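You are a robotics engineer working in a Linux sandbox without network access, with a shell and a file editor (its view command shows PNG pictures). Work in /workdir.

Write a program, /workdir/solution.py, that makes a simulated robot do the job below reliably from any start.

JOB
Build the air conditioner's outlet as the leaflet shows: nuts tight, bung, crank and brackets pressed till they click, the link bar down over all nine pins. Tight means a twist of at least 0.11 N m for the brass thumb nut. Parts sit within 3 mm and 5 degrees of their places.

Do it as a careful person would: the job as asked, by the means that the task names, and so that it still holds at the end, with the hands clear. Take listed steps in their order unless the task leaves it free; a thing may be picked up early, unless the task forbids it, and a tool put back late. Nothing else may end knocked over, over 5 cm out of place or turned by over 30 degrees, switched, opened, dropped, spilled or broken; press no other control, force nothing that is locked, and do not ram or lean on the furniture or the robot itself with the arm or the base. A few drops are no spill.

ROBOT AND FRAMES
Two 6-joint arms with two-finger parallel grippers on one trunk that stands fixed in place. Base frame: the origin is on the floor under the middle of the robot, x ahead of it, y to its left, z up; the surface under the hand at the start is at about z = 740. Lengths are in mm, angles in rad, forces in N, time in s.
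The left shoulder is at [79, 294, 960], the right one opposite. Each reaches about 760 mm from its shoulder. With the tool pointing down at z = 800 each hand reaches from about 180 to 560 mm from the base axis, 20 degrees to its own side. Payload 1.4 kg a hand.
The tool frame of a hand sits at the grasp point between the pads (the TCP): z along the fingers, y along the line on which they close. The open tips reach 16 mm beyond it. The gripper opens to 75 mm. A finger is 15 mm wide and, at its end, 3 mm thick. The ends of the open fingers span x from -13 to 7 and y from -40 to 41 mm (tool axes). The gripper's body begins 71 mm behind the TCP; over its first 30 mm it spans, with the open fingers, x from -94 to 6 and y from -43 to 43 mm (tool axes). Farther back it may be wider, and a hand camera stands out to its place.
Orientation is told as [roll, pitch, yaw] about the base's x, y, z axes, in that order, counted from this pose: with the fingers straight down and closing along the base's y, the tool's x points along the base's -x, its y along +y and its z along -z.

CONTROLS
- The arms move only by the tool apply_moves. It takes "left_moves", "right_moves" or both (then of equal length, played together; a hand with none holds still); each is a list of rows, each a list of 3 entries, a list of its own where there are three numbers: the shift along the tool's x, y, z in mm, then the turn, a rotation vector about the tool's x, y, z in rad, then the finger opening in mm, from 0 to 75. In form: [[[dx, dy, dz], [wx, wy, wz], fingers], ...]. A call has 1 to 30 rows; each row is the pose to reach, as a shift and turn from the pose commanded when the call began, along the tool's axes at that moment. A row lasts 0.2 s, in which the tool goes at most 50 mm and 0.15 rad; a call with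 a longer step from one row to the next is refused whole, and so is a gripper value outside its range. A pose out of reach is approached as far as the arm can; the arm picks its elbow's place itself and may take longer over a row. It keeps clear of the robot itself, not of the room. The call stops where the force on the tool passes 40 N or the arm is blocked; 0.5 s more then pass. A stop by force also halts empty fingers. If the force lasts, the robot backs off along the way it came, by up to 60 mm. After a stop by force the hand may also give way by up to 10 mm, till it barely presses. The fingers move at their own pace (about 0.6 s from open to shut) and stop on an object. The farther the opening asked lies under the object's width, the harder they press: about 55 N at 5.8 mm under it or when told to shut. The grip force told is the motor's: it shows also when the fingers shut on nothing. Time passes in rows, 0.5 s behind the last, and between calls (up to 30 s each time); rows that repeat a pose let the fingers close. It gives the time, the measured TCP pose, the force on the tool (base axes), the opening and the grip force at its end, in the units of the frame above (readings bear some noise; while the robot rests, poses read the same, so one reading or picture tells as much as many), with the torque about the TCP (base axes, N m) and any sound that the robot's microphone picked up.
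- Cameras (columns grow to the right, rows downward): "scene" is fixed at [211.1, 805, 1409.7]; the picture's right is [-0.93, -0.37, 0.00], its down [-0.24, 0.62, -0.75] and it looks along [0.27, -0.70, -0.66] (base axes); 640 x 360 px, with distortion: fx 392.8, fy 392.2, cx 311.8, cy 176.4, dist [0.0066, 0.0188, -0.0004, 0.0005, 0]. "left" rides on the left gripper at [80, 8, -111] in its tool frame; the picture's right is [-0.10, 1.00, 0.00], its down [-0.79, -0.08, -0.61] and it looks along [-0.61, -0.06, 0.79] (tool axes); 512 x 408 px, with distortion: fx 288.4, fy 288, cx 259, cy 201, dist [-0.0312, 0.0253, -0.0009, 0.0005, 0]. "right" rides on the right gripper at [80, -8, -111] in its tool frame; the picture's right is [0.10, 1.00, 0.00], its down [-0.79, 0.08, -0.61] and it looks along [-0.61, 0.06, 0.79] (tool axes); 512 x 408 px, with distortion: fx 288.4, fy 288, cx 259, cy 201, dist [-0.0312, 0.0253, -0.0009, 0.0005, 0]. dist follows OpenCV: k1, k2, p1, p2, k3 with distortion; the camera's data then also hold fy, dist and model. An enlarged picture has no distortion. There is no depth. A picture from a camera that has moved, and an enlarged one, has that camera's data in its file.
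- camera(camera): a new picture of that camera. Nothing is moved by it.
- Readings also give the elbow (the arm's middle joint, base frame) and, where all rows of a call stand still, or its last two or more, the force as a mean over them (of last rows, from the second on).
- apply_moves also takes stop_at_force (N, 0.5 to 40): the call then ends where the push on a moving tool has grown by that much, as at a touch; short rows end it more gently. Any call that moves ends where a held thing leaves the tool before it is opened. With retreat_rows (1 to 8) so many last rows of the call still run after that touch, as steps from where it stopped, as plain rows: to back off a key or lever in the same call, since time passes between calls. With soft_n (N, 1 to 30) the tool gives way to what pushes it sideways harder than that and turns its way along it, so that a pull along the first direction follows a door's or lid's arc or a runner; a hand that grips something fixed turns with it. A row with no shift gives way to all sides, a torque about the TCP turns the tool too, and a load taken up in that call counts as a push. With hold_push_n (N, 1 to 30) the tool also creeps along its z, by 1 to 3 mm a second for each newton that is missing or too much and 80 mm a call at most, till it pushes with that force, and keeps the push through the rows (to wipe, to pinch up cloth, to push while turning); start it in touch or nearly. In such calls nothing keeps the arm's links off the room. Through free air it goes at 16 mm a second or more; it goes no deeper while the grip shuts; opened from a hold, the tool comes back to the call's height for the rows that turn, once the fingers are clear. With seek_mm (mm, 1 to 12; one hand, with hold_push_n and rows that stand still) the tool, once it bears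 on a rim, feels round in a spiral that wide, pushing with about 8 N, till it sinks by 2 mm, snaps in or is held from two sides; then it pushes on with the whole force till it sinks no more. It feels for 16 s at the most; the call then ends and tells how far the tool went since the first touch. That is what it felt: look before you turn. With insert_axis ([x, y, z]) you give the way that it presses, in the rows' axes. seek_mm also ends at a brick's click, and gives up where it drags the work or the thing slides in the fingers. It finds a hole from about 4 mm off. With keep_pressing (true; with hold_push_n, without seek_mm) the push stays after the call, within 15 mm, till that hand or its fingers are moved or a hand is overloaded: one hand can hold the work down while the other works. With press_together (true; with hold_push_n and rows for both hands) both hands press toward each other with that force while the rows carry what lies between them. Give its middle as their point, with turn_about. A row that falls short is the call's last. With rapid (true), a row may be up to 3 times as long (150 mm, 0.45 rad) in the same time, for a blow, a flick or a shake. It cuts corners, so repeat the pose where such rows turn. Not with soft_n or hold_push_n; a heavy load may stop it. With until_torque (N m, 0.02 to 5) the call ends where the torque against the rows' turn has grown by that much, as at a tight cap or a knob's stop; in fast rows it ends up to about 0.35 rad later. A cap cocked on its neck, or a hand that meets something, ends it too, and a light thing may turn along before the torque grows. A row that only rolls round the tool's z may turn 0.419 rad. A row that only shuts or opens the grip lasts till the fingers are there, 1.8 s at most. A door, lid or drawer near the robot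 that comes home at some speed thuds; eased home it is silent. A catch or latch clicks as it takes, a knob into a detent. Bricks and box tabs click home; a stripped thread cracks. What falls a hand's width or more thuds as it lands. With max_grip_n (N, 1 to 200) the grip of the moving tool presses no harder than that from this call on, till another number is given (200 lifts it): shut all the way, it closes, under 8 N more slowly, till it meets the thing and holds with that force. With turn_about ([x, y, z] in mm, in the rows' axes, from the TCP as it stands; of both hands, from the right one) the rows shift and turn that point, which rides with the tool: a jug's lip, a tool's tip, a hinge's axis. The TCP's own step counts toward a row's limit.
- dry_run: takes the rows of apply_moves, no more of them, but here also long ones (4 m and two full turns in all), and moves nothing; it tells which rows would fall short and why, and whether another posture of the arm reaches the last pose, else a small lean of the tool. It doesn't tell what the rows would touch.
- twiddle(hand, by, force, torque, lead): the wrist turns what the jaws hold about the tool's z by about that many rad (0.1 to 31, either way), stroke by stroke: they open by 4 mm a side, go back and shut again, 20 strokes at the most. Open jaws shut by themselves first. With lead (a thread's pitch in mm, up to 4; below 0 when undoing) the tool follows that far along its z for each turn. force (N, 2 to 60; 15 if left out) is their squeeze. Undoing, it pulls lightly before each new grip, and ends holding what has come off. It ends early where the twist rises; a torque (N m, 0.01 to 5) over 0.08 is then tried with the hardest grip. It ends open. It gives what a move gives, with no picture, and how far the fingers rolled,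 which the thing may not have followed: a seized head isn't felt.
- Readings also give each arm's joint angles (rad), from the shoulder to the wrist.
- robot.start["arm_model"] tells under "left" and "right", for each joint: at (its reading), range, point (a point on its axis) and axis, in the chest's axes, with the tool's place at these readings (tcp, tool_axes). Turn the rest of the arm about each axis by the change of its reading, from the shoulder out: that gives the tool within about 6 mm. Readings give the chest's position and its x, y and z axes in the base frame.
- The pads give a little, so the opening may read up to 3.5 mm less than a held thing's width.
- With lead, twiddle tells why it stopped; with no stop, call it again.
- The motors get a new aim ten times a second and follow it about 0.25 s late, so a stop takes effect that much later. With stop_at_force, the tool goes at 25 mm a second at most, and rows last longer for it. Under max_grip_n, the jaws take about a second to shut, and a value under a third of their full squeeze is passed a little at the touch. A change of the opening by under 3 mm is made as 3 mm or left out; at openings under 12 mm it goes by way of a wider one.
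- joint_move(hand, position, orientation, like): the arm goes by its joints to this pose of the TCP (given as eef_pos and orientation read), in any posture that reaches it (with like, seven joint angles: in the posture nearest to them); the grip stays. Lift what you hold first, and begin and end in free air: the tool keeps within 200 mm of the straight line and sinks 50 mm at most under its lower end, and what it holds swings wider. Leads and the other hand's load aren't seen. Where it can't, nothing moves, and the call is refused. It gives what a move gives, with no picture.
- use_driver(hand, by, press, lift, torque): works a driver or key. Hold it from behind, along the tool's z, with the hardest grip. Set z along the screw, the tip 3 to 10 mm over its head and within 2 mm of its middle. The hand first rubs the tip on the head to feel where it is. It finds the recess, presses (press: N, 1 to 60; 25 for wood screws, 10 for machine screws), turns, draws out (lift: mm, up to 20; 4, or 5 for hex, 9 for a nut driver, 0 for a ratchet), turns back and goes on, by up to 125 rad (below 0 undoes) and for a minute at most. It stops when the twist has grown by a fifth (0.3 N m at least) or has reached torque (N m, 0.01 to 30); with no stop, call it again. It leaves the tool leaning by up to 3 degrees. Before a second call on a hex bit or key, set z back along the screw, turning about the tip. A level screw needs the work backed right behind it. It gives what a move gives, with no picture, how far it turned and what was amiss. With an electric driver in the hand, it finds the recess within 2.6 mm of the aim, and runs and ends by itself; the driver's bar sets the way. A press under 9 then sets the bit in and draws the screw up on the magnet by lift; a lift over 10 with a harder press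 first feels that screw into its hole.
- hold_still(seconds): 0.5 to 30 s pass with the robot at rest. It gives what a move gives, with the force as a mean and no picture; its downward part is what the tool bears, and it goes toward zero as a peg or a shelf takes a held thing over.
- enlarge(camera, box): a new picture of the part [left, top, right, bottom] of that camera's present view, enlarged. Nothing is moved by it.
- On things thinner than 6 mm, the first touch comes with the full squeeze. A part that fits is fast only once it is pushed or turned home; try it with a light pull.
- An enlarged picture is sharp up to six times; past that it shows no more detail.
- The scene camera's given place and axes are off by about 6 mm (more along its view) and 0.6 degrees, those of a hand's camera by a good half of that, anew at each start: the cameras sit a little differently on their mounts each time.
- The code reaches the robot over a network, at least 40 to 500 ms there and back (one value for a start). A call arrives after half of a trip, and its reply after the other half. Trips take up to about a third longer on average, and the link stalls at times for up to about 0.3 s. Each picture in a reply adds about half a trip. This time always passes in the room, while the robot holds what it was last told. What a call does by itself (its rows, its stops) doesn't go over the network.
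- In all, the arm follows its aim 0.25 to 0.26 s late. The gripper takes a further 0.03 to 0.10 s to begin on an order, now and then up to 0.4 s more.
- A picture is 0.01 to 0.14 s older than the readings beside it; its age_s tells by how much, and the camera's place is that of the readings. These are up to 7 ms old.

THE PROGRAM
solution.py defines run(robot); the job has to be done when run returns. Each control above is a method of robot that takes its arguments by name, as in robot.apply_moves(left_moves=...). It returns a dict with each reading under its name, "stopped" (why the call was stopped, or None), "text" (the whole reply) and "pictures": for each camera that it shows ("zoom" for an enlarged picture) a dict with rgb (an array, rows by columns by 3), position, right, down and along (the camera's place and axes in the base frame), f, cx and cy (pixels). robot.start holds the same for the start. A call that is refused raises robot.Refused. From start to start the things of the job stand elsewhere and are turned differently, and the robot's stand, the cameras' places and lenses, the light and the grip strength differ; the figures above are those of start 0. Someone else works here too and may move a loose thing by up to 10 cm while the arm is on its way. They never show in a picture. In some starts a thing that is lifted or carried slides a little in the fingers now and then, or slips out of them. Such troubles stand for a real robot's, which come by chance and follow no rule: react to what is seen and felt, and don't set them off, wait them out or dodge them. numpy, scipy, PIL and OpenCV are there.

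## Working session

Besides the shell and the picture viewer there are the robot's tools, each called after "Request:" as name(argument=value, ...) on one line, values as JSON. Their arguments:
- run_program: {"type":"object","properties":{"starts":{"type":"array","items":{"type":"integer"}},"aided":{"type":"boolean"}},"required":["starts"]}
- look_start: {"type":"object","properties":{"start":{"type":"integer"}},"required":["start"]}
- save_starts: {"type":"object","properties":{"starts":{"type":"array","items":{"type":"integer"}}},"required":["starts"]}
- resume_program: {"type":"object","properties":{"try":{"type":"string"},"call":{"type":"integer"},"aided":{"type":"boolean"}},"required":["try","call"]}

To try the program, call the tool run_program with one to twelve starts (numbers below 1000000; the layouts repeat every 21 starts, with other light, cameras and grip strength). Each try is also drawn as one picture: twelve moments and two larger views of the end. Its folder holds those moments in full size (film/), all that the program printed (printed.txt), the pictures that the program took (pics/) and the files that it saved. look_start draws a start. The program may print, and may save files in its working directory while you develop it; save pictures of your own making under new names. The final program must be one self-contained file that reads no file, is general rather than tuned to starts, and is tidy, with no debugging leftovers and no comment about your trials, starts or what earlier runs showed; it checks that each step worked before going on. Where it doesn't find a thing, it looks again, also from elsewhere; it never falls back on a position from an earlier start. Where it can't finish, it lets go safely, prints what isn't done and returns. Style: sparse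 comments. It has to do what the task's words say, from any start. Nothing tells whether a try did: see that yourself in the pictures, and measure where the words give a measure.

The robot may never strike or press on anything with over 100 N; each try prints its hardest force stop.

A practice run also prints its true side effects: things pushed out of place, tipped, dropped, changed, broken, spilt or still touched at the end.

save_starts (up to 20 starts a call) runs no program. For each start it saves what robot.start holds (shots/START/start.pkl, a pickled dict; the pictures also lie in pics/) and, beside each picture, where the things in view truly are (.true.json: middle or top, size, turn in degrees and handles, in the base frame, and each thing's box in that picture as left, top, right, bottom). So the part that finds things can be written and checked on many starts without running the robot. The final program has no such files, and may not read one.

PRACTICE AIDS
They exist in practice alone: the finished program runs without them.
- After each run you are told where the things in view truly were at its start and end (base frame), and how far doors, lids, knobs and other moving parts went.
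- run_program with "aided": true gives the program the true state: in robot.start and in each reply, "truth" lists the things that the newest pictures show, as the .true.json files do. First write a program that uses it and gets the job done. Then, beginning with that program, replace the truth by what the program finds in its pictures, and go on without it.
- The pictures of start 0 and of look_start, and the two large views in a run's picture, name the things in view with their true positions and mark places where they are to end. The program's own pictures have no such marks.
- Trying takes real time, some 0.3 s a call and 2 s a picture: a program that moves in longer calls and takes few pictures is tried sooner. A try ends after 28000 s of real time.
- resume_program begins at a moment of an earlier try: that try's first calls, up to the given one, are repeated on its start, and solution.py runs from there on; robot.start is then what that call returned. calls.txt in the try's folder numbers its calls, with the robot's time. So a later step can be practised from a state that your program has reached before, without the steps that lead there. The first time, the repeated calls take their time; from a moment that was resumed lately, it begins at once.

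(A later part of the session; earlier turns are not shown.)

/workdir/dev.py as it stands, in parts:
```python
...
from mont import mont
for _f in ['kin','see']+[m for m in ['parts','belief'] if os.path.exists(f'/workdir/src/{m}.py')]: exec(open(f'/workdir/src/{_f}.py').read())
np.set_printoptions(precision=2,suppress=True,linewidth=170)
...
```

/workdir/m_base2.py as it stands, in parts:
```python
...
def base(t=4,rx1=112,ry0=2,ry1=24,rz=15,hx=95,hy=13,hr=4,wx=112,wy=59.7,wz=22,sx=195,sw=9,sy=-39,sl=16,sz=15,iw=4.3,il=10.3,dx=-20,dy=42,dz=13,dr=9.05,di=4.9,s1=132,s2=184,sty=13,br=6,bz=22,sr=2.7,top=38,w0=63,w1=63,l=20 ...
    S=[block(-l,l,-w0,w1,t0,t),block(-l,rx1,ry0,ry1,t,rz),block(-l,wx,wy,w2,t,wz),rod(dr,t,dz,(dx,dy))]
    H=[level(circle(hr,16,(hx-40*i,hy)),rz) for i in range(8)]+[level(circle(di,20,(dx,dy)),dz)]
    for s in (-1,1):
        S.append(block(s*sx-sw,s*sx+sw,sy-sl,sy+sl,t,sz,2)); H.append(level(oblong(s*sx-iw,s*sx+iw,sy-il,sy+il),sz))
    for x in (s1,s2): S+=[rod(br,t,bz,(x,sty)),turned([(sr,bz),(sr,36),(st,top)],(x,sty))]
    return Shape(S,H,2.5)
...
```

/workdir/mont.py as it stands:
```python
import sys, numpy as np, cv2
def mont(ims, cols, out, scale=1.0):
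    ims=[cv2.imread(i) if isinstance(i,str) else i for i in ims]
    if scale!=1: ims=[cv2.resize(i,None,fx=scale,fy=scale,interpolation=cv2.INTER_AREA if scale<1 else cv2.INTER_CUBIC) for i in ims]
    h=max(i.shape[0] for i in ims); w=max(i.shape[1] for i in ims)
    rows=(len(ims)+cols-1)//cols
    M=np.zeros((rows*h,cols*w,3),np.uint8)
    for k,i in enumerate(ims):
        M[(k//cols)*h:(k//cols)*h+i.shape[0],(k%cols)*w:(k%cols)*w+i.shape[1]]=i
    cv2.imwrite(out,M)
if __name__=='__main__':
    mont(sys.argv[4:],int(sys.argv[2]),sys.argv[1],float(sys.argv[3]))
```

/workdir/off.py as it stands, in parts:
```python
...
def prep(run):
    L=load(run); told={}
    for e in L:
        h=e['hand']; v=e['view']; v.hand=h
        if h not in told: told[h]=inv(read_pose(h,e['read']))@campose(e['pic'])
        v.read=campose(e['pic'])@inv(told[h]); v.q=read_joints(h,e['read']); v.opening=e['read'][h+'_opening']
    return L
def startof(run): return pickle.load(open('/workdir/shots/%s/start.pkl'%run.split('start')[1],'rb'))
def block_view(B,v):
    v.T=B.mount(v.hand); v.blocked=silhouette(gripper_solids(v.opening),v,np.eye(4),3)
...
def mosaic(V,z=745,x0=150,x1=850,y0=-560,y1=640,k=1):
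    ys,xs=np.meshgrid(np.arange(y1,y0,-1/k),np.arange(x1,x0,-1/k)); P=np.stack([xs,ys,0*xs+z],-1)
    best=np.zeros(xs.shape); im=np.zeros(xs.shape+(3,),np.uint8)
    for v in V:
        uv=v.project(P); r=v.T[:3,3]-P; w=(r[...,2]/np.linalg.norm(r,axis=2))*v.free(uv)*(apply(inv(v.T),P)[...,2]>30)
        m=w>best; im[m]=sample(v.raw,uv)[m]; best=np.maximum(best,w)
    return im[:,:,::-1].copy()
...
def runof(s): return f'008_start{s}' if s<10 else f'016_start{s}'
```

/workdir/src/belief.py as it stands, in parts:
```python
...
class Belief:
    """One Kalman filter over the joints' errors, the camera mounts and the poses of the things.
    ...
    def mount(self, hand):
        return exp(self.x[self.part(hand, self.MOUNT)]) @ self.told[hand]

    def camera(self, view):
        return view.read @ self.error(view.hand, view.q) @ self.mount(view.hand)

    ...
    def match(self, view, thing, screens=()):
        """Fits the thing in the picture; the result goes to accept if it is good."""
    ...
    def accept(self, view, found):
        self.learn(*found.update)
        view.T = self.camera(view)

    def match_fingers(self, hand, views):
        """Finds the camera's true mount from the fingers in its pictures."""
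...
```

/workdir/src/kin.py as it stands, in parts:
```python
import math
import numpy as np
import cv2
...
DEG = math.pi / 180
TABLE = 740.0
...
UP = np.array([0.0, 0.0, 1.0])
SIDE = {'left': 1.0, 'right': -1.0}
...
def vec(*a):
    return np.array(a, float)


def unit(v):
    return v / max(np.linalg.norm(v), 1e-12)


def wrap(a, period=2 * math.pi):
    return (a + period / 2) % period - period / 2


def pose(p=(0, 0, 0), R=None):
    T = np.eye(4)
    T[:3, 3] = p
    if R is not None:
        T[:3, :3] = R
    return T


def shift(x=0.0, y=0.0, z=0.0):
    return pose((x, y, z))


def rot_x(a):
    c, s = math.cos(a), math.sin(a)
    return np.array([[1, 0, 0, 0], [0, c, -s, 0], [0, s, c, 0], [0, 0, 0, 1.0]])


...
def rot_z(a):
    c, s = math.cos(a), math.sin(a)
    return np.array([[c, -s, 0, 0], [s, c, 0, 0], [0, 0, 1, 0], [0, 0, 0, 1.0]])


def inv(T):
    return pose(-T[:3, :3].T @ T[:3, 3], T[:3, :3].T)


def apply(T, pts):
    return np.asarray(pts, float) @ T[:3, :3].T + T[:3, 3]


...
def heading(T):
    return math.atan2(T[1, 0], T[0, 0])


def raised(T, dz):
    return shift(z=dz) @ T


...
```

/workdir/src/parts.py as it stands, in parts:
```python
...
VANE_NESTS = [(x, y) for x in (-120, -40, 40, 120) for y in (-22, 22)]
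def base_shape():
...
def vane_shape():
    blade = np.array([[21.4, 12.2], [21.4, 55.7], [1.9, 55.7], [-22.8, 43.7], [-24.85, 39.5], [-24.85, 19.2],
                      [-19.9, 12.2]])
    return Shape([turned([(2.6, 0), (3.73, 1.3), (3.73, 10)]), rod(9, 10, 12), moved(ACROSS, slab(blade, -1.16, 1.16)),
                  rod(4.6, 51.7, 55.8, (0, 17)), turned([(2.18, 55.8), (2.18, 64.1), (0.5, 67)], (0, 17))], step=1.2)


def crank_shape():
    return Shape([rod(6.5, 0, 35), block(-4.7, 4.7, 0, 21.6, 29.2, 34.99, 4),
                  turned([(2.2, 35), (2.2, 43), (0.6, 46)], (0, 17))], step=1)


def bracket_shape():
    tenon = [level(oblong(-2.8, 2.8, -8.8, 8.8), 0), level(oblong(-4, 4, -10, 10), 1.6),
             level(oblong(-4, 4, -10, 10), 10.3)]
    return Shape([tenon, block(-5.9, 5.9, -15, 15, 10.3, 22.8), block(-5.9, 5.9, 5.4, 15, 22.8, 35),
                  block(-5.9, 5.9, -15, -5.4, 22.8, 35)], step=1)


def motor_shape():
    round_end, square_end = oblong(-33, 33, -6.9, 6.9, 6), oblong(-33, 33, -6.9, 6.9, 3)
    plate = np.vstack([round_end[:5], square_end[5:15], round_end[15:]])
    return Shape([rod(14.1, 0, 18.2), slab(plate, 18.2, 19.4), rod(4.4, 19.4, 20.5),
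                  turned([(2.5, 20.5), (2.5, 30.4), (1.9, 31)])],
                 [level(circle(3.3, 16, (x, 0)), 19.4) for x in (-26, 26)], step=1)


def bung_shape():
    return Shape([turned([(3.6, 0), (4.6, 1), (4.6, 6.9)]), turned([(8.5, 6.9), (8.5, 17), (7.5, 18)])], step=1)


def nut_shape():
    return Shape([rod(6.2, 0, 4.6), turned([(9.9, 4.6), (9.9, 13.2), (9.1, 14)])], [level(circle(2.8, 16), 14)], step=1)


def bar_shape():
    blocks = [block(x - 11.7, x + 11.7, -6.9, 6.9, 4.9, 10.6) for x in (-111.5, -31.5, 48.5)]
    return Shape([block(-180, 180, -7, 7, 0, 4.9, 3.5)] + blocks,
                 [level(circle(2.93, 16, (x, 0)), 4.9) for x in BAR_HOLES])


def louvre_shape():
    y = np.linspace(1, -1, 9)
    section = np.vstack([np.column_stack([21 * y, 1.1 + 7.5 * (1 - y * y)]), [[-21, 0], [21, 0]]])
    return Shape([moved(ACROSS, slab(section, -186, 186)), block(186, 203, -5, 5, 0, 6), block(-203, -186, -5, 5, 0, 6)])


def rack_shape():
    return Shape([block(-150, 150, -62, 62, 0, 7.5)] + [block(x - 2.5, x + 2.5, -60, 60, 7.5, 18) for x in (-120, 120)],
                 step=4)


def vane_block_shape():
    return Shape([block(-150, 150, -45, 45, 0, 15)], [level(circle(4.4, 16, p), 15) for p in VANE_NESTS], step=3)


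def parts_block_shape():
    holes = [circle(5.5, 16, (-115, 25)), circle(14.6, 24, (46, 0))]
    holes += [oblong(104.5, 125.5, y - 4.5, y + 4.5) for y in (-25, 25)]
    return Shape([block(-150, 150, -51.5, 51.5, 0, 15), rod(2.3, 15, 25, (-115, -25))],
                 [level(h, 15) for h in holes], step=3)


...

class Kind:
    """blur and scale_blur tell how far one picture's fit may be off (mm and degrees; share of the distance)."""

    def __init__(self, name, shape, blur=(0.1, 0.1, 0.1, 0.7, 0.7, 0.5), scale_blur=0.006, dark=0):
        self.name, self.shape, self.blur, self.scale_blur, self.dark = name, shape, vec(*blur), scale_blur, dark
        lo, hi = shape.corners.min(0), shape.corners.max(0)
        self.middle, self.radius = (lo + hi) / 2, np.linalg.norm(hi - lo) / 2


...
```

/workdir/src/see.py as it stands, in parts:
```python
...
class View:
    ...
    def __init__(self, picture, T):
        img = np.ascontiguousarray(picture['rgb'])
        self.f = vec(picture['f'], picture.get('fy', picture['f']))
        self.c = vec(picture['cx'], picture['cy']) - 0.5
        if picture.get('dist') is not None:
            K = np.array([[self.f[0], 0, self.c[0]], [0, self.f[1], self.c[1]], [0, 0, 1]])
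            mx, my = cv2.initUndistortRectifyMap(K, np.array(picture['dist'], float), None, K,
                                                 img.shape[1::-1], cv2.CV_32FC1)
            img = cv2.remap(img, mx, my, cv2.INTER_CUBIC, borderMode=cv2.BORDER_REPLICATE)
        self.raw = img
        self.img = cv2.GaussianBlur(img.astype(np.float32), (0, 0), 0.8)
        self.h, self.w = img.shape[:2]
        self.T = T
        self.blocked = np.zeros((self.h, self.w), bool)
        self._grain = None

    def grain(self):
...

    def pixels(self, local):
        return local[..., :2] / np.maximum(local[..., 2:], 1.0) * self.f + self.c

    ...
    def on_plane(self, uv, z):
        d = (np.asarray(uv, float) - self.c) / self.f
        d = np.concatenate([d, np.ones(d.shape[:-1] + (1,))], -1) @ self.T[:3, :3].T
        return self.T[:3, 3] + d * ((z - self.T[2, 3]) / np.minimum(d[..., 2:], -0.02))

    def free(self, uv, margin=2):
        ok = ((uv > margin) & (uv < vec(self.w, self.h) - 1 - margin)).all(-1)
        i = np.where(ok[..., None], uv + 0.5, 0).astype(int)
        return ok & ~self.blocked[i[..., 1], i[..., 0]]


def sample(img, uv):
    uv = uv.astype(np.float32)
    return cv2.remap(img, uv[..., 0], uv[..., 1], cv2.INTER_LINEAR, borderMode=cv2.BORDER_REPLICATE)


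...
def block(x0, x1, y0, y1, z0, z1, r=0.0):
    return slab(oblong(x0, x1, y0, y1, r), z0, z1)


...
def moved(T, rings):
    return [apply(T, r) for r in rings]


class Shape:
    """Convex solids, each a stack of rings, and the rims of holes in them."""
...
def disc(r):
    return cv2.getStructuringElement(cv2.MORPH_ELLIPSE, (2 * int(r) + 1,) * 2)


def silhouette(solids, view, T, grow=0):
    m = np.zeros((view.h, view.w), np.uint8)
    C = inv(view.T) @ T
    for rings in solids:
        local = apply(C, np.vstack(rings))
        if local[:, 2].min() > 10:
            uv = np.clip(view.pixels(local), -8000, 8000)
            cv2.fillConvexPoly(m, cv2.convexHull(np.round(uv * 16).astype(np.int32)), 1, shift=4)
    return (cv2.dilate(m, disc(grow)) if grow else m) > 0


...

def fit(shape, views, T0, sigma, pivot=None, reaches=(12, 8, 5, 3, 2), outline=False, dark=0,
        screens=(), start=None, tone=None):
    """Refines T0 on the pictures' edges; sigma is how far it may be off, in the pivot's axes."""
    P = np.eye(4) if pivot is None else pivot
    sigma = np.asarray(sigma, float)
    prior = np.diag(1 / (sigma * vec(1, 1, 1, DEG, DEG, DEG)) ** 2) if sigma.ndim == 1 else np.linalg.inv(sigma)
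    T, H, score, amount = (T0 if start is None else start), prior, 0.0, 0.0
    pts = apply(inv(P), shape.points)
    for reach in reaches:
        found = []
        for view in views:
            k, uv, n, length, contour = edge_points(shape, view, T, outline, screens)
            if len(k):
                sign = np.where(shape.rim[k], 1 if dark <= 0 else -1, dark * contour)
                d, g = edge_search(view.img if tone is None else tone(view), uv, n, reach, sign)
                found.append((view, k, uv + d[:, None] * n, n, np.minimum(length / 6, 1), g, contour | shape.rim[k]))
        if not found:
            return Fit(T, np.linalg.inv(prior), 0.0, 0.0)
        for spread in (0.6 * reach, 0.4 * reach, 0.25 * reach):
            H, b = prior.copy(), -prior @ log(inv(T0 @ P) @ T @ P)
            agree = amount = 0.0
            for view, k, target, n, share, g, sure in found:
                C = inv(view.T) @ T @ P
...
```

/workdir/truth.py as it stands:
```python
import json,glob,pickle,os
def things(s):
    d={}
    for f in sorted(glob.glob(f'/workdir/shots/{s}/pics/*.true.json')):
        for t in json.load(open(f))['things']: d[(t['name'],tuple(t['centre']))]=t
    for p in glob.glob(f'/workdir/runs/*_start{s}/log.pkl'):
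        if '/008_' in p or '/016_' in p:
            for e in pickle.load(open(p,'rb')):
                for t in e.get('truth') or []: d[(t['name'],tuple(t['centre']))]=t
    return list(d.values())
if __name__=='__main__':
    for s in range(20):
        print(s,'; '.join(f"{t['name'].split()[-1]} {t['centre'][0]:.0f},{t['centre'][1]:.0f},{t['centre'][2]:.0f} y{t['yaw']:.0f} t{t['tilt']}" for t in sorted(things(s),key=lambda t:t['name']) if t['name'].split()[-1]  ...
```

```bash
cd /workdir && python - <<'E'
s=open('src/parts.py').read()
a=s.index('class Kind:')
s=s[:a]+'''def leaflet_shape():
    return Shape([moved(rot_x(-29 * DEG), block(-210, 210, 0, 1, 0, 297))], step=8)


MAT, DARK, PALE, WOOD, BRASS, ORANGE, RED, BLUE = range(1, 9)


class Kind:
    """A sort of thing. ups are the directions in it that can point up when it is at rest, turn is the
    angle after which it looks the same (0: round), and blur and scale_blur tell how far one
    picture's fit may be off (mm and degrees; share of the distance)."""

    def __init__(self, name, shape, colour, count=1, ups=((0, 0, 1),), turn=360, dark=0,
                 blur=(0.1, 0.1, 0.1, 0.7, 0.7, 0.5), scale_blur=0.006):
        self.name, self.shape, self.colour, self.count, self.turn = name, shape, colour, count, turn
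        self.blur, self.scale_blur, self.dark = vec(*blur), scale_blur, dark
        self.low, self.high = shape.corners.min(0), shape.corners.max(0)
        self.middle, self.radius = (self.low + self.high) / 2, np.linalg.norm(self.high - self.low) / 2
        self.rests = []
        for up in ups:
            R = pose(R=Rotation.align_vectors([UP], [unit(vec(*up))])[0].as_matrix())
            self.rests.append(shift(*-apply(R, self.middle)[:2], -apply(R, shape.corners)[:, 2].min()) @ R)


LARGE = dict(blur=(0.12, 0.12, 0.12, 0.06, 0.06, 0.03), scale_blur=0.001)
LONG = dict(blur=(0.1, 0.1, 0.1, 0.15, 0.15, 0.03), scale_blur=0.001)
ROUGH = dict(blur=(0.5, 0.5, 0.5, 0.2, 0.2, 0.2))
ANY_WAY = ((0, 0, 1), (1, 0, 0), (0, 0, -1))
BASE = Kind('base', base_shape(), PALE, **LARGE)
LEAFLET = Kind('leaflet', leaflet_shape(), PALE, blur=(3, 3, 3, 1, 1, 1), scale_blur=0.02)
RACK = Kind('rack', rack_shape(), WOOD, turn=180, **ROUGH)
VANE_BLOCK = Kind('vane block', vane_block_shape(), WOOD, turn=180, blur=(0.2, 0.2, 0.2, 0.1, 0.1, 0.1), scale_blur=0.003)
PARTS_BLOCK = Kind('parts block', parts_block_shape(), WOOD, **ROUGH)
BAR = Kind('link bar', bar_shape(), BLUE, **LONG)
LOUVRE = Kind('louvre', louvre_shape(), PALE, turn=180, **LONG)
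BUNG = Kind('bung', bung_shape(), RED, ups=ANY_WAY, turn=0)
MOTOR = Kind('motor', motor_shape(), PALE)
NUT = Kind('nut', nut_shape(), BRASS, 2, ANY_WAY, turn=0)
CRANK = Kind('crank', crank_shape(), ORANGE,
             ups=[(0, 0, 1)] + [(math.sin(a * DEG), math.cos(a * DEG), 0) for a in (96, -96, 60, -60, 30, -30, 0)])
VANE = Kind('vane', vane_shape(), DARK, 8, ((0, 0, 1), (1, -0.05, 0.12), (-1, -0.05, 0.12)), dark=1)
BRACKET = Kind('bracket', bracket_shape(), PALE, 2, ANY_WAY + ((0, 1, 0),), turn=180)
SMALL = (BUNG, NUT, CRANK, BRACKET, MOTOR, VANE)
HOLLOWS = {VANE_BLOCK: [(x, y, 6, 5.0) for x, y in VANE_NESTS],
           PARTS_BLOCK: [(-115, 25, 7, 8.0), (46, 0, 15, 4.0), (115, 25, 10, 4.7), (115, -25, 10, 4.7)]}


class Thing:
    def __init__(self, kind, T=None):
        self.kind, self.T, self.held, self.seat = kind, T, False, None

    def middle(self):
        return apply(self.T, self.kind.middle)
'''
open('src/parts.py','w').write(s)
s=open('src/see.py').read()
s=s.replace('''def silhouette(solids, view, T, grow=0):
    m = np.zeros((view.h, view.w), np.uint8)
    C = inv(view.T) @ T
    for rings in solids:
        local = apply(C, np.vstack(rings))
        if local''','''def silhouette(solids, view, T, grow=0, floor=-1e9):
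    m = np.zeros((view.h, view.w), np.uint8)
    C = inv(view.T)
    for rings in solids:
        local = apply(C, np.maximum(apply(T, np.vstack(rings)), (-1e9, -1e9, floor)))
        if local''')
s=s.replace('''    def pixels(self, local):''','''    def window(self, middle, half, size):
        """The geometry of a square cut from the picture and scaled to size, and its pixels here."""
        cut, scale = copy.copy(self), size / (2 * half)
        cut.f, cut.c, cut.w, cut.h = self.f * scale, (self.c - middle + half) * scale, size, size
        return cut, np.stack(np.meshgrid(*[np.arange(size)] * 2), -1) / scale + middle - half

    def pixels(self, local):''')
s=s.replace('''def fit(shape, views, T0, sigma, pivot=None, reaches=(12, 8, 5, 3, 2), outline=False, dark=0,
        screens=(), start=None, tone=None):''','''def fit(shape, views, T0, sigma, pivot=None, reaches=(12, 8, 5, 3, 2), outline=False, dark=0,
        screens=(), start=None):''').replace("view.img if tone is None else tone(view)","view.img")
open('src/see.py','w').write(s)
s=open('src/kin.py').read()
s=s.replace("import math\n","import copy\nimport math\n",1)
open('src/kin.py','w').write(s)
E
sed -i "s/\['parts','belief'\]/['parts','belief','scene','plan']/" dev.py
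cat > src/scene.py <<'E'


# ---------------------------------------------------------------- finding things

GRID_X, GRID_Y, CELL = np.arange(60, 1000, 4.0), np.arange(-720, 800, 4.0), 4.0
AT_REST = (6, 6, 0.4, 0.4, 0.4, 4)


def colours(view, white):
    hue, sat, val = cv2.split(cv2.cvtColor((view.img / white).astype(np.float32), cv2.COLOR_RGB2HSV))
    hue = (hue + 30) % 360 - 30
    out = np.zeros(hue.shape, np.uint8)
    out[(sat < 0.1) | (sat < 0.25) & (hue > 15) & (hue < 105)] = PALE
    out[(hue >= 105) & (hue < 180) & (sat >= 0.1) & (sat < 0.4)] = MAT
    out[(val < 0.3) & (out != MAT) | (val < 0.23)] = DARK
    out[(hue > 17) & (hue < 40) & (sat > 0.3) & (val > 0.2)] = WOOD
    for colour, lo, hi, least in ((BRASS, 34, 60, 0.6), (ORANGE, 15, 34, 0.65), (RED, -15, 15, 0.5), (BLUE, 200, 230, 0.45)):
        out[(hue >= lo) & (hue < hi) & (sat > least) & (val > 0.08)] = colour
    return out


def plan_view(views, masks, z):
    """For each cell of the plane at height z, the share of the pictures whose mask covers it."""
    pts = np.stack(np.meshgrid(GRID_X, GRID_Y, [z], indexing='ij'), -1)[:, :, 0]
    share, weight = np.zeros((2,) + pts.shape[:2], np.float32)
    for view, mask in zip(views, masks):
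        local = apply(inv(view.T), pts)
        uv = view.pixels(local)
        w = view.free(uv) * (local[..., 2] > 30) * (100 / np.linalg.norm(local, axis=2)) ** 3
        share += w * sample(mask.astype(np.float32), uv)
        weight += w
    return share / (weight + 1e-5)


def oblongs(share, length, width, most):
    """Places and headings at which an oblong of that size stands out."""
    n = int(math.hypot(length, width) / 2 / CELL) + 7
    x, y = np.meshgrid(*[np.arange(-n, n + 1) * CELL] * 2, indexing='ij')
    yaws = np.arange(0, math.pi, min(5 * DEG, width / length))
    worth = []
    for a in yaws:
        out = np.maximum(np.abs(x * math.cos(a) + y * math.sin(a)) - length / 2,
                         np.abs(y * math.cos(a) - x * math.sin(a)) - width / 2)
        inside, ring = out < 0, (out > 4) & (out < 22)
        worth.append(cv2.filter2D(share, -1, inside / inside.sum() - ring / ring.sum(), borderType=cv2.BORDER_CONSTANT))
    which, worth = np.argmax(worth, 0), np.max(worth, 0)
    peaks = np.argwhere((worth == cv2.dilate(worth, disc(12))) & (worth > 0.25))
    peaks = sorted(map(tuple, peaks), key=lambda p: -worth[p])[:most]
    return [shift(GRID_X[i], GRID_Y[j]) @ rot_z(yaws[which[i, j]]) for i, j in peaks]


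def level_pivot(kind, T):
    return pose(kind.middle, T[:3, :3].T)


class Scene:
    """What lies where, as far as the pictures have shown it."""

    def __init__(self, belief):
        self.belief, self.things, self.white, self.base = belief, [], {}, None
        self.bare = np.zeros((len(GRID_X), len(GRID_Y)), bool)

    def all(self, kind):
        return [t for t in self.things if t.kind is kind]

    def loose(self, kind):
        return [t for t in self.all(kind) if t.seat is None and not t.held]

    def standing(self, but=None):
        for thing in self.things:
            if thing.seat is not None and thing is not but:
                thing.T = self.base.T @ thing.seat
        return [t for t in self.things if not t.held and t is not but]

    def paint(self, view):
        if view.colours is None:
            white = self.white.get(view.hand)
            view.colours = colours(view, np.percentile(view.img[~view.blocked], 93, axis=0) if white is None else white)
        return view.colours

    def screens(self, view, thing, T):
        """The other things that may hide some of this one."""
        found = []
        tool = view.T @ inv(self.belief.mount(view.hand))
        ray = apply(T, thing.kind.middle) - view.T[:3, 3]
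        for other in self.standing(thing) + [t for t in [view.load] if t and t is not thing]:
            To = tool @ other.T if other.held else other.T
            d = apply(To, other.kind.middle) - view.T[:3, 3]
            beside = np.linalg.norm(d - ray * np.clip(d @ ray / (ray @ ray), 0, 1))
            if beside < other.kind.radius + thing.kind.radius and other.kind is not LEAFLET:
                found.append((other.kind.shape, To))
        return found

    def see(self, view, thing, least=0.55):
        """Refines the thing's pose on this picture, if it shows there about as expected."""
        view.T = self.belief.camera(view)
        found = self.belief.match(view, thing, () if thing.held else self.screens(view, thing, thing.T))
        found.good = found.score >= least and found.amount > 8
        if found.good:
            self.belief.accept(view, found)
        return found

    def find_large(self, kind, views, least=0.6):
        old = self.all(kind)
        thing = old[0] if old else Thing(kind)
        masks = []
        for view in views:
            view.T = self.belief.camera(view)
            mask = self.paint(view) == kind.colour
            for other in self.standing(thing):
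                if other.kind.colour == kind.colour and other.kind is not LEAFLET:
                    mask &= ~silhouette(other.kind.shape.solids, view, other.T, 3)
            masks.append(mask)
        rest = TABLE + (self.support(kind) or 0.0)
        length, width = (420, 130) if kind is LEAFLET else (kind.high - kind.low)[:2]
        share = plan_view(views, masks, rest + (0 if kind is LEAFLET else min(kind.high[2], 15) / 2))
        if kind is LEAFLET:
            share = cv2.morphologyEx(share, cv2.MORPH_CLOSE, disc(4))
        best = None
        for place in oblongs(share, length, width, 3):
            for flip in range(360 // kind.turn % 2 + 1):
                T = raised(place, rest) @ rot_z(flip * math.pi) @ shift(y=-width / 2 * (kind is LEAFLET))
                spread = (20, 20, 1.5, 0.5, 0.5, 4) if kind is not LEAFLET else (25, 25, 2, 2, 2, 4)
                trial, candidate = copy.deepcopy(self.belief, {id(k): k for k in KINDS}), Thing(kind)
                trial.put(candidate, T, spread)
                shown = sorted(views, key=lambda v: -silhouette(kind.shape.solids, v, T)[~v.blocked].sum())[:2]
                agree = amount = 0.0
                for view in shown:
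                    found = trial.match(view, candidate, self.screens(view, thing, T))
                    agree, amount = agree + found.score * found.amount, amount + found.amount
                    if found.score > 0.5:
                        trial.accept(view, found)
                score = agree / (amount + 10)
                if score > (best[0] if best else least):
                    best = score, candidate.T
        if best is None:
            return None
        self.belief.put(thing, *self.settled(kind, best[1], rest))
        if not old:
            self.things.append(thing)
        thing.score = best[0]
        return thing

    def support(self, kind):
        return 18.0 if kind in (BAR, LOUVRE) else 0.0

    def settled(self, kind, T, rest):
        if kind is LEAFLET:
            return T, (10, 10, 2, 2, 2, 2)
        return shift(T[0, 3], T[1, 3], rest) @ rot_z(heading(T)), (10, 10, 0.2, 0.05, 0.05, 2)

    def floors(self, p):
        """The heights that a part near p may rest at, each with the height of the surface around it."""
        found, covered = [], False
        for thing in self.standing():
            if thing.kind in (BASE, RACK, VANE_BLOCK, PARTS_BLOCK):
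                x, y, _ = apply(inv(thing.T), p)
                far = np.vstack(thing.kind.shape.solids[0]).max(0)
                inside = min(far[0] - abs(x), far[1] - abs(y))
                covered |= inside > 15
                if inside > -15:
                    found.append((TABLE + far[2], TABLE + far[2]))
                    found += [(TABLE + z, TABLE + far[2]) for hx, hy, r, z in HOLLOWS.get(thing.kind, ())
                              if math.hypot(x - hx, y - hy) < r + 14]
        return found + [(TABLE, TABLE)] * (not covered)

    def blobs(self, view, colour, but=None):
        """Patches of that colour, of a part's size, that no known thing accounts for."""
        paint = self.paint(view)
        mask = (paint == colour) & ~view.blocked
        for other in self.standing(but):
            if other.kind.colour == colour:
                mask &= ~silhouette(other.kind.shape.solids, view, other.T, 1 + view.f[0] / 180)
        mask = cv2.morphologyEx(mask.astype(np.uint8), cv2.MORPH_CLOSE, disc(view.f[0] / 280))
        n, index, stats, middles = cv2.connectedComponentsWithStats(mask)
        found = []
        for i in np.flatnonzero(stats[1:, 4] > 20) + 1:
            p = view.on_plane(middles[i], TABLE + (35 if colour == DARK else 10))
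            mm = apply(inv(view.T), p)[2] / view.f[0]
            if mm * view.f[0] < 650 and 70 < stats[i, 4] * mm * mm < 3500 and stats[i, 2:4].max() * mm < 100:
                patch = index == i
                around = (cv2.dilate(patch.astype(np.uint8), disc(2 + 4 / mm)) > 0) & ~patch
                if np.isin(paint[around], (MAT, WOOD) + (PALE,) * (colour != PALE)).mean() > 0.35:
                    found.append((p, mm, patch, middles[i]))
        return found

    def identify(self, view, kind, blob, thing=None):
        """The pose of such a part that best explains the patch."""
        p, mm, patch, middle = blob
        cut, uv = view.window(middle, 1.5 * kind.radius / mm, 56)
        target, known = sample(patch.astype(np.float32), uv) > 0.5, view.free(uv, 0)

        def centre(mask):
            return np.argwhere(mask).mean(0)[::-1] if mask.any() else vec(28, 28)

        def overlap(T, floor):
            mask = silhouette(kind.shape.solids, cut, T, floor=floor) & known
            return (mask & target).sum() / max((mask | target).sum(), 1), centre(mask)

        aim, guesses = centre(target), []
        for rest in kind.rests:
            upright = abs(rest[2, 2]) > 0.99
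            z = apply(rest, kind.middle)[2]
            for floor, surface in self.floors(view.on_plane(middle, TABLE + 8 + z)):
                for yaw in range(0, (kind.turn or 1) if upright else 360, 20):
                    T = shift(*view.on_plane(middle, floor + z)[:2], floor) @ rot_z(yaw * DEG) @ rest
                    T = pose(cut.on_plane(aim, floor + z) - cut.on_plane(overlap(T, surface)[1], floor + z)) @ T
                    guesses.append((overlap(T, surface)[0], T, surface))
        guesses.sort(key=lambda g: -g[0])
        best, tried = None, []
        screens = self.screens(view, thing or Thing(kind), guesses[0][1])
        for share, T, surface in guesses:
            if share < max(0.4, guesses[0][0] - 0.2) or len(tried) == 8:
                break
            if any(np.abs(T[:3, 1:] - other[:3, 1:]).max(0) @ (1, 1, 0.1) < 0.55 for other in tried):
                continue
            tried.append(T)
            spread = vec(3, 3, 0.5, 1.5, 1.5, 10 if kind.turn or abs(T[2, 2]) < 0.9 else 0.1)
            reaches = [r for r in (14, 9, 6, 4) if r < 3.5 / mm] + [3, 2, 2]
            found = fit(kind.shape, [view], T, spread, level_pivot(kind, T), reaches, dark=kind.dark, screens=screens)
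            found.share = overlap(found.T, surface)[0]
            found.worth = found.share + 0.6 * found.score
            if best is None or found.worth > best.worth:
                best = found
        return best

    def find_small(self, views, kinds=SMALL):
        """Adds the parts that are still missing."""
        for view in views:
            view.T = self.belief.camera(view)
        for colour in sorted({k.colour for k in kinds}):
            patches = [(view, blob) for view in views for blob in self.blobs(view, colour)]
            finds = []
            for view, blob in sorted(patches, key=lambda vb: vb[1][1]):
                if any(f.worth > 1.25 and (silhouette(k.shape.solids, view, f.T) & blob[2]).sum() > 0.3 * blob[2].sum()
                       for k, f in finds):
                    continue
                finds += [(k, f) for k in kinds if k.colour == colour and len(self.all(k)) < k.count
                          for f in [self.identify(view, k, blob)] if f and f.worth > 0.9]
            for kind, found in sorted(finds, key=lambda kf: -kf[1].worth):
                p = apply(found.T, kind.middle)
                if len(self.all(kind)) < kind.count and all(np.linalg.norm((t.middle() - p)[:2]) > 22
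                                                            for t in self.standing() if t.kind in SMALL):
                    self.things.append(Thing(kind, found.T))
                    self.things[-1].score = found.worth

    def study(self, views):
        """Makes what it can of a set of pictures."""
        for view in sorted(views, key=lambda v: -(self.paint(v) == PALE).sum() * 0):
            if self.base is None:
                self.base = self.find_large(BASE, [view], 0.7)
                if self.base:
                    self.see(view, self.base)
        if self.base is None:
            return
        plates = {v: silhouette(BASE.shape.solids[:1], v, self.base.T) for v in views}
        for view in sorted(views, key=lambda v: -plates[v].sum()):
            view.T = self.belief.camera(view)
            plate = silhouette(BASE.shape.solids[:1], view, self.base.T) & ~view.blocked
            if plate.sum() > 2500 and self.see(view, self.base).good and view.hand not in self.white:
                plate = silhouette(BASE.shape.solids[:1], view, self.base.T) & ~view.blocked
                self.white[view.hand] = np.percentile(view.img[plate], 70, axis=0)
            view.colours = None
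        for kind in (LOUVRE, BAR, VANE_BLOCK, PARTS_BLOCK, RACK, LEAFLET):
            if not self.all(kind) and self.find_large(kind, views, 0.4):
                for view in views:
                    self.see(view, self.all(kind)[0], 0.65)
        self.find_small(views)
        self.bare |= plan_view(views, [self.paint(v) == MAT for v in views], TABLE) > 0.6
E
python - <<'E'
s=open('/workdir/src/parts.py').read()
s=s.replace("HOLLOWS =","KINDS = SMALL + (BASE, LEAFLET, RACK, VANE_BLOCK, PARTS_BLOCK, BAR, LOUVRE)\nHOLLOWS =")
open('/workdir/src/parts.py','w').write(s)
s=open('/workdir/src/see.py').read()
s=s.replace("        self._grain = None\n","        self.colours = self.load = self._grain = None\n")
open('/workdir/src/see.py','w').write(s)
E
cat > t_scene.py <<'E'
from off import *
NAME={'air outlet base':BASE,'vane':VANE,'swing motor':MOTOR,'link bar':BAR,'louvre':LOUVRE,'drain bung':BUNG,'brass thumb nut':NUT,'louvre bracket':BRACKET,'crank':CRANK}
def survey(s):
    run=runof(s); L=prep(run); B=Belief(startof(run))
    for h in SIDE: B.match_fingers(h,[e['view'] for e in L if e['hand']==h and e['name'] in('g75','gz75')])
    V=[e['view'] for e in L if e['name'] in('base','survey')]
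    for v in V: block_view(B,v); v.T=B.camera(v)
    S=Scene(B); S.study(V); return S,V
def overlay(S,V):
    im=mosaic(V)
    for t in S.things:
        for r in t.kind.shape.solids:
            p=apply(t.T,np.vstack(r)); cv2.polylines(im,[cv2.convexHull(np.int32(np.column_stack([640-p[:,1],850-p[:,0]])))],True,(0,0,255),1)
    return im
def one(s):
    t0=time.time(); S,V=survey(s); out=[]
    if S.base is None: return f'{s} no base'
    th=things(s); tb=[t for t in th if t['name']=='air outlet base'][0]; off=np.array(tb['centre'])-S.base.middle(); off[2]=0
    for k in KINDS:
        if len(S.all(k))<k.count: out.append(f'MISSING {k.name} {k.count-len(S.all(k))}')
    for t in th:
        k=NAME.get(t['name'])
        if k and S.all(k):
            m=min(S.all(k),key=lambda x:np.linalg.norm(x.middle()+off-t['centre'])); e=m.middle()+off-t['centre']; tilt=math.acos(min(1,m.T[2,2]))/DEG
            dy=wrap(heading(m.T)/DEG-t['yaw'],k.turn) if k.turn and t['tilt']<10 else 0
            if np.linalg.norm(e)>7 or abs(tilt-t['tilt'])>15 or abs(dy)>12: out.append(f"{k.name}@{t['centre']} e{e.round()} tilt {tilt:.0f} dy {dy:.0f} w{m.score:.2f}")
    pickle.dump([(t.kind.name,t.T) for t in S.things]+[('bare',S.bare)],open(f'v/scene{s}.pkl','wb')); cv2.imwrite(f'v/scene{s}.jpg',overlay(S,V))
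    return f'{s} {time.time()-t0:.0f}s off {off[:2].round()} '+' '.join('%s%.2f'%(k.name[0]+k.name[-1],min(t.score for t in S.all(k))) for k in KINDS if S.all(k))+' | '+'; '.join(out)
if __name__=='__main__':
    from multiprocessing import Pool
    cv2.setNumThreads(1)
    for r in Pool(2).imap(one,[int(a) for a in sys.argv[1:]] or range(20)): print(r,flush=True)
E
OMP_NUM_THREADS=1 python t_scene.py 0 4 8 2
```

```text
0 15s off [2. 3.] bg1.44 nt1.30 ck1.38 bt1.34 mr1.39 ve1.16 be0.94 lt0.92 rk0.61 vk0.81 pk0.96 lr0.89 le0.95 | nut@[250.0, 75.0, 747.0] e[0. 1. 3.] tilt 90 dy 0 w1.30; nut@[623.0, -145.0, 747.0] e[-2.  1.  3.] tilt 90 dy 0 w1.31
4 16s off [-1.  1.] bg1.45 nt1.39 ck1.32 bt1.32 mr1.32 ve1.04 be0.84 lt0.88 rk0.88 vk0.82 pk0.85 lr0.93 le0.94 | 
8 15s off [1. 1.] bg1.48 nt1.28 ck1.36 bt1.29 mr1.39 ve1.12 be0.95 lt0.91 rk0.63 vk0.87 pk0.94 lr0.79 le0.93 | vane@[217.0, 97.0, 774.0] e[ -1. 110.  -0.] tilt 0 dy -23 w1.21; vane@[215.0, 218.0, 774.0] e[  1. -11.  -0.] tilt 0 dy 0 w1.21; bung@[570.0, -57.0, 749.0] e[ 1. 10. -0.] tilt 0 dy 0 w1.48; nut@[587.0, -8.0, 747.0] e[ 1. 10.  3.] tilt 90 dy 0 w1.28; nut@[471.0, -210.0, 762.0] e[  9.   2. -12.] tilt 90 dy 0 w1.49; bracket@[240.0, -349.0, 746.0] e[ 2. -4.  9.] tilt 91 dy 0 w1.29
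2 21s off [0. 0.] bg1.46 nt1.28 ck1.37 bt1.25 mr1.45 ve1.17 be0.90 lt0.88 rk0.71 vk0.86 pk0.85 lr0.65 le0.91 | vane@[588.0, 457.0, 774.0] e[ 11. -67.  -0.] tilt 0 dy 51 w1.23; link bar@[446.0, 32.0, 763.0] e[-14.  -4.   0.] tilt 0 dy -0 w0.65; nut@[711.0, -373.0, 747.0] e[-4.  3.  3.] tilt 90 dy 0 w1.28; nut@[427.0, -233.0, 747.0] e[ 1. -1.  3.] tilt 90 dy 0 w1.37
```

```bash
cd /workdir && ls src v && python mont.py v/a.png 1 1 v/scene8.jpg v/scene2.jpg
```

```text
src:
arm.py
belief.py
kin.py
parts.py
scene.py
see.py
x0.py
x1.py
x10.py
x2.py
x3.py
x4.py
x5.py
x6.py
x7.py
x8.py
x9.py
xl.py
xs.py

v:
a.png
b.png
c.png
scene0.jpg
scene0.pkl
scene2.jpg
scene2.pkl
scene4.jpg
scene4.pkl
scene8.jpg
scene8.pkl
```

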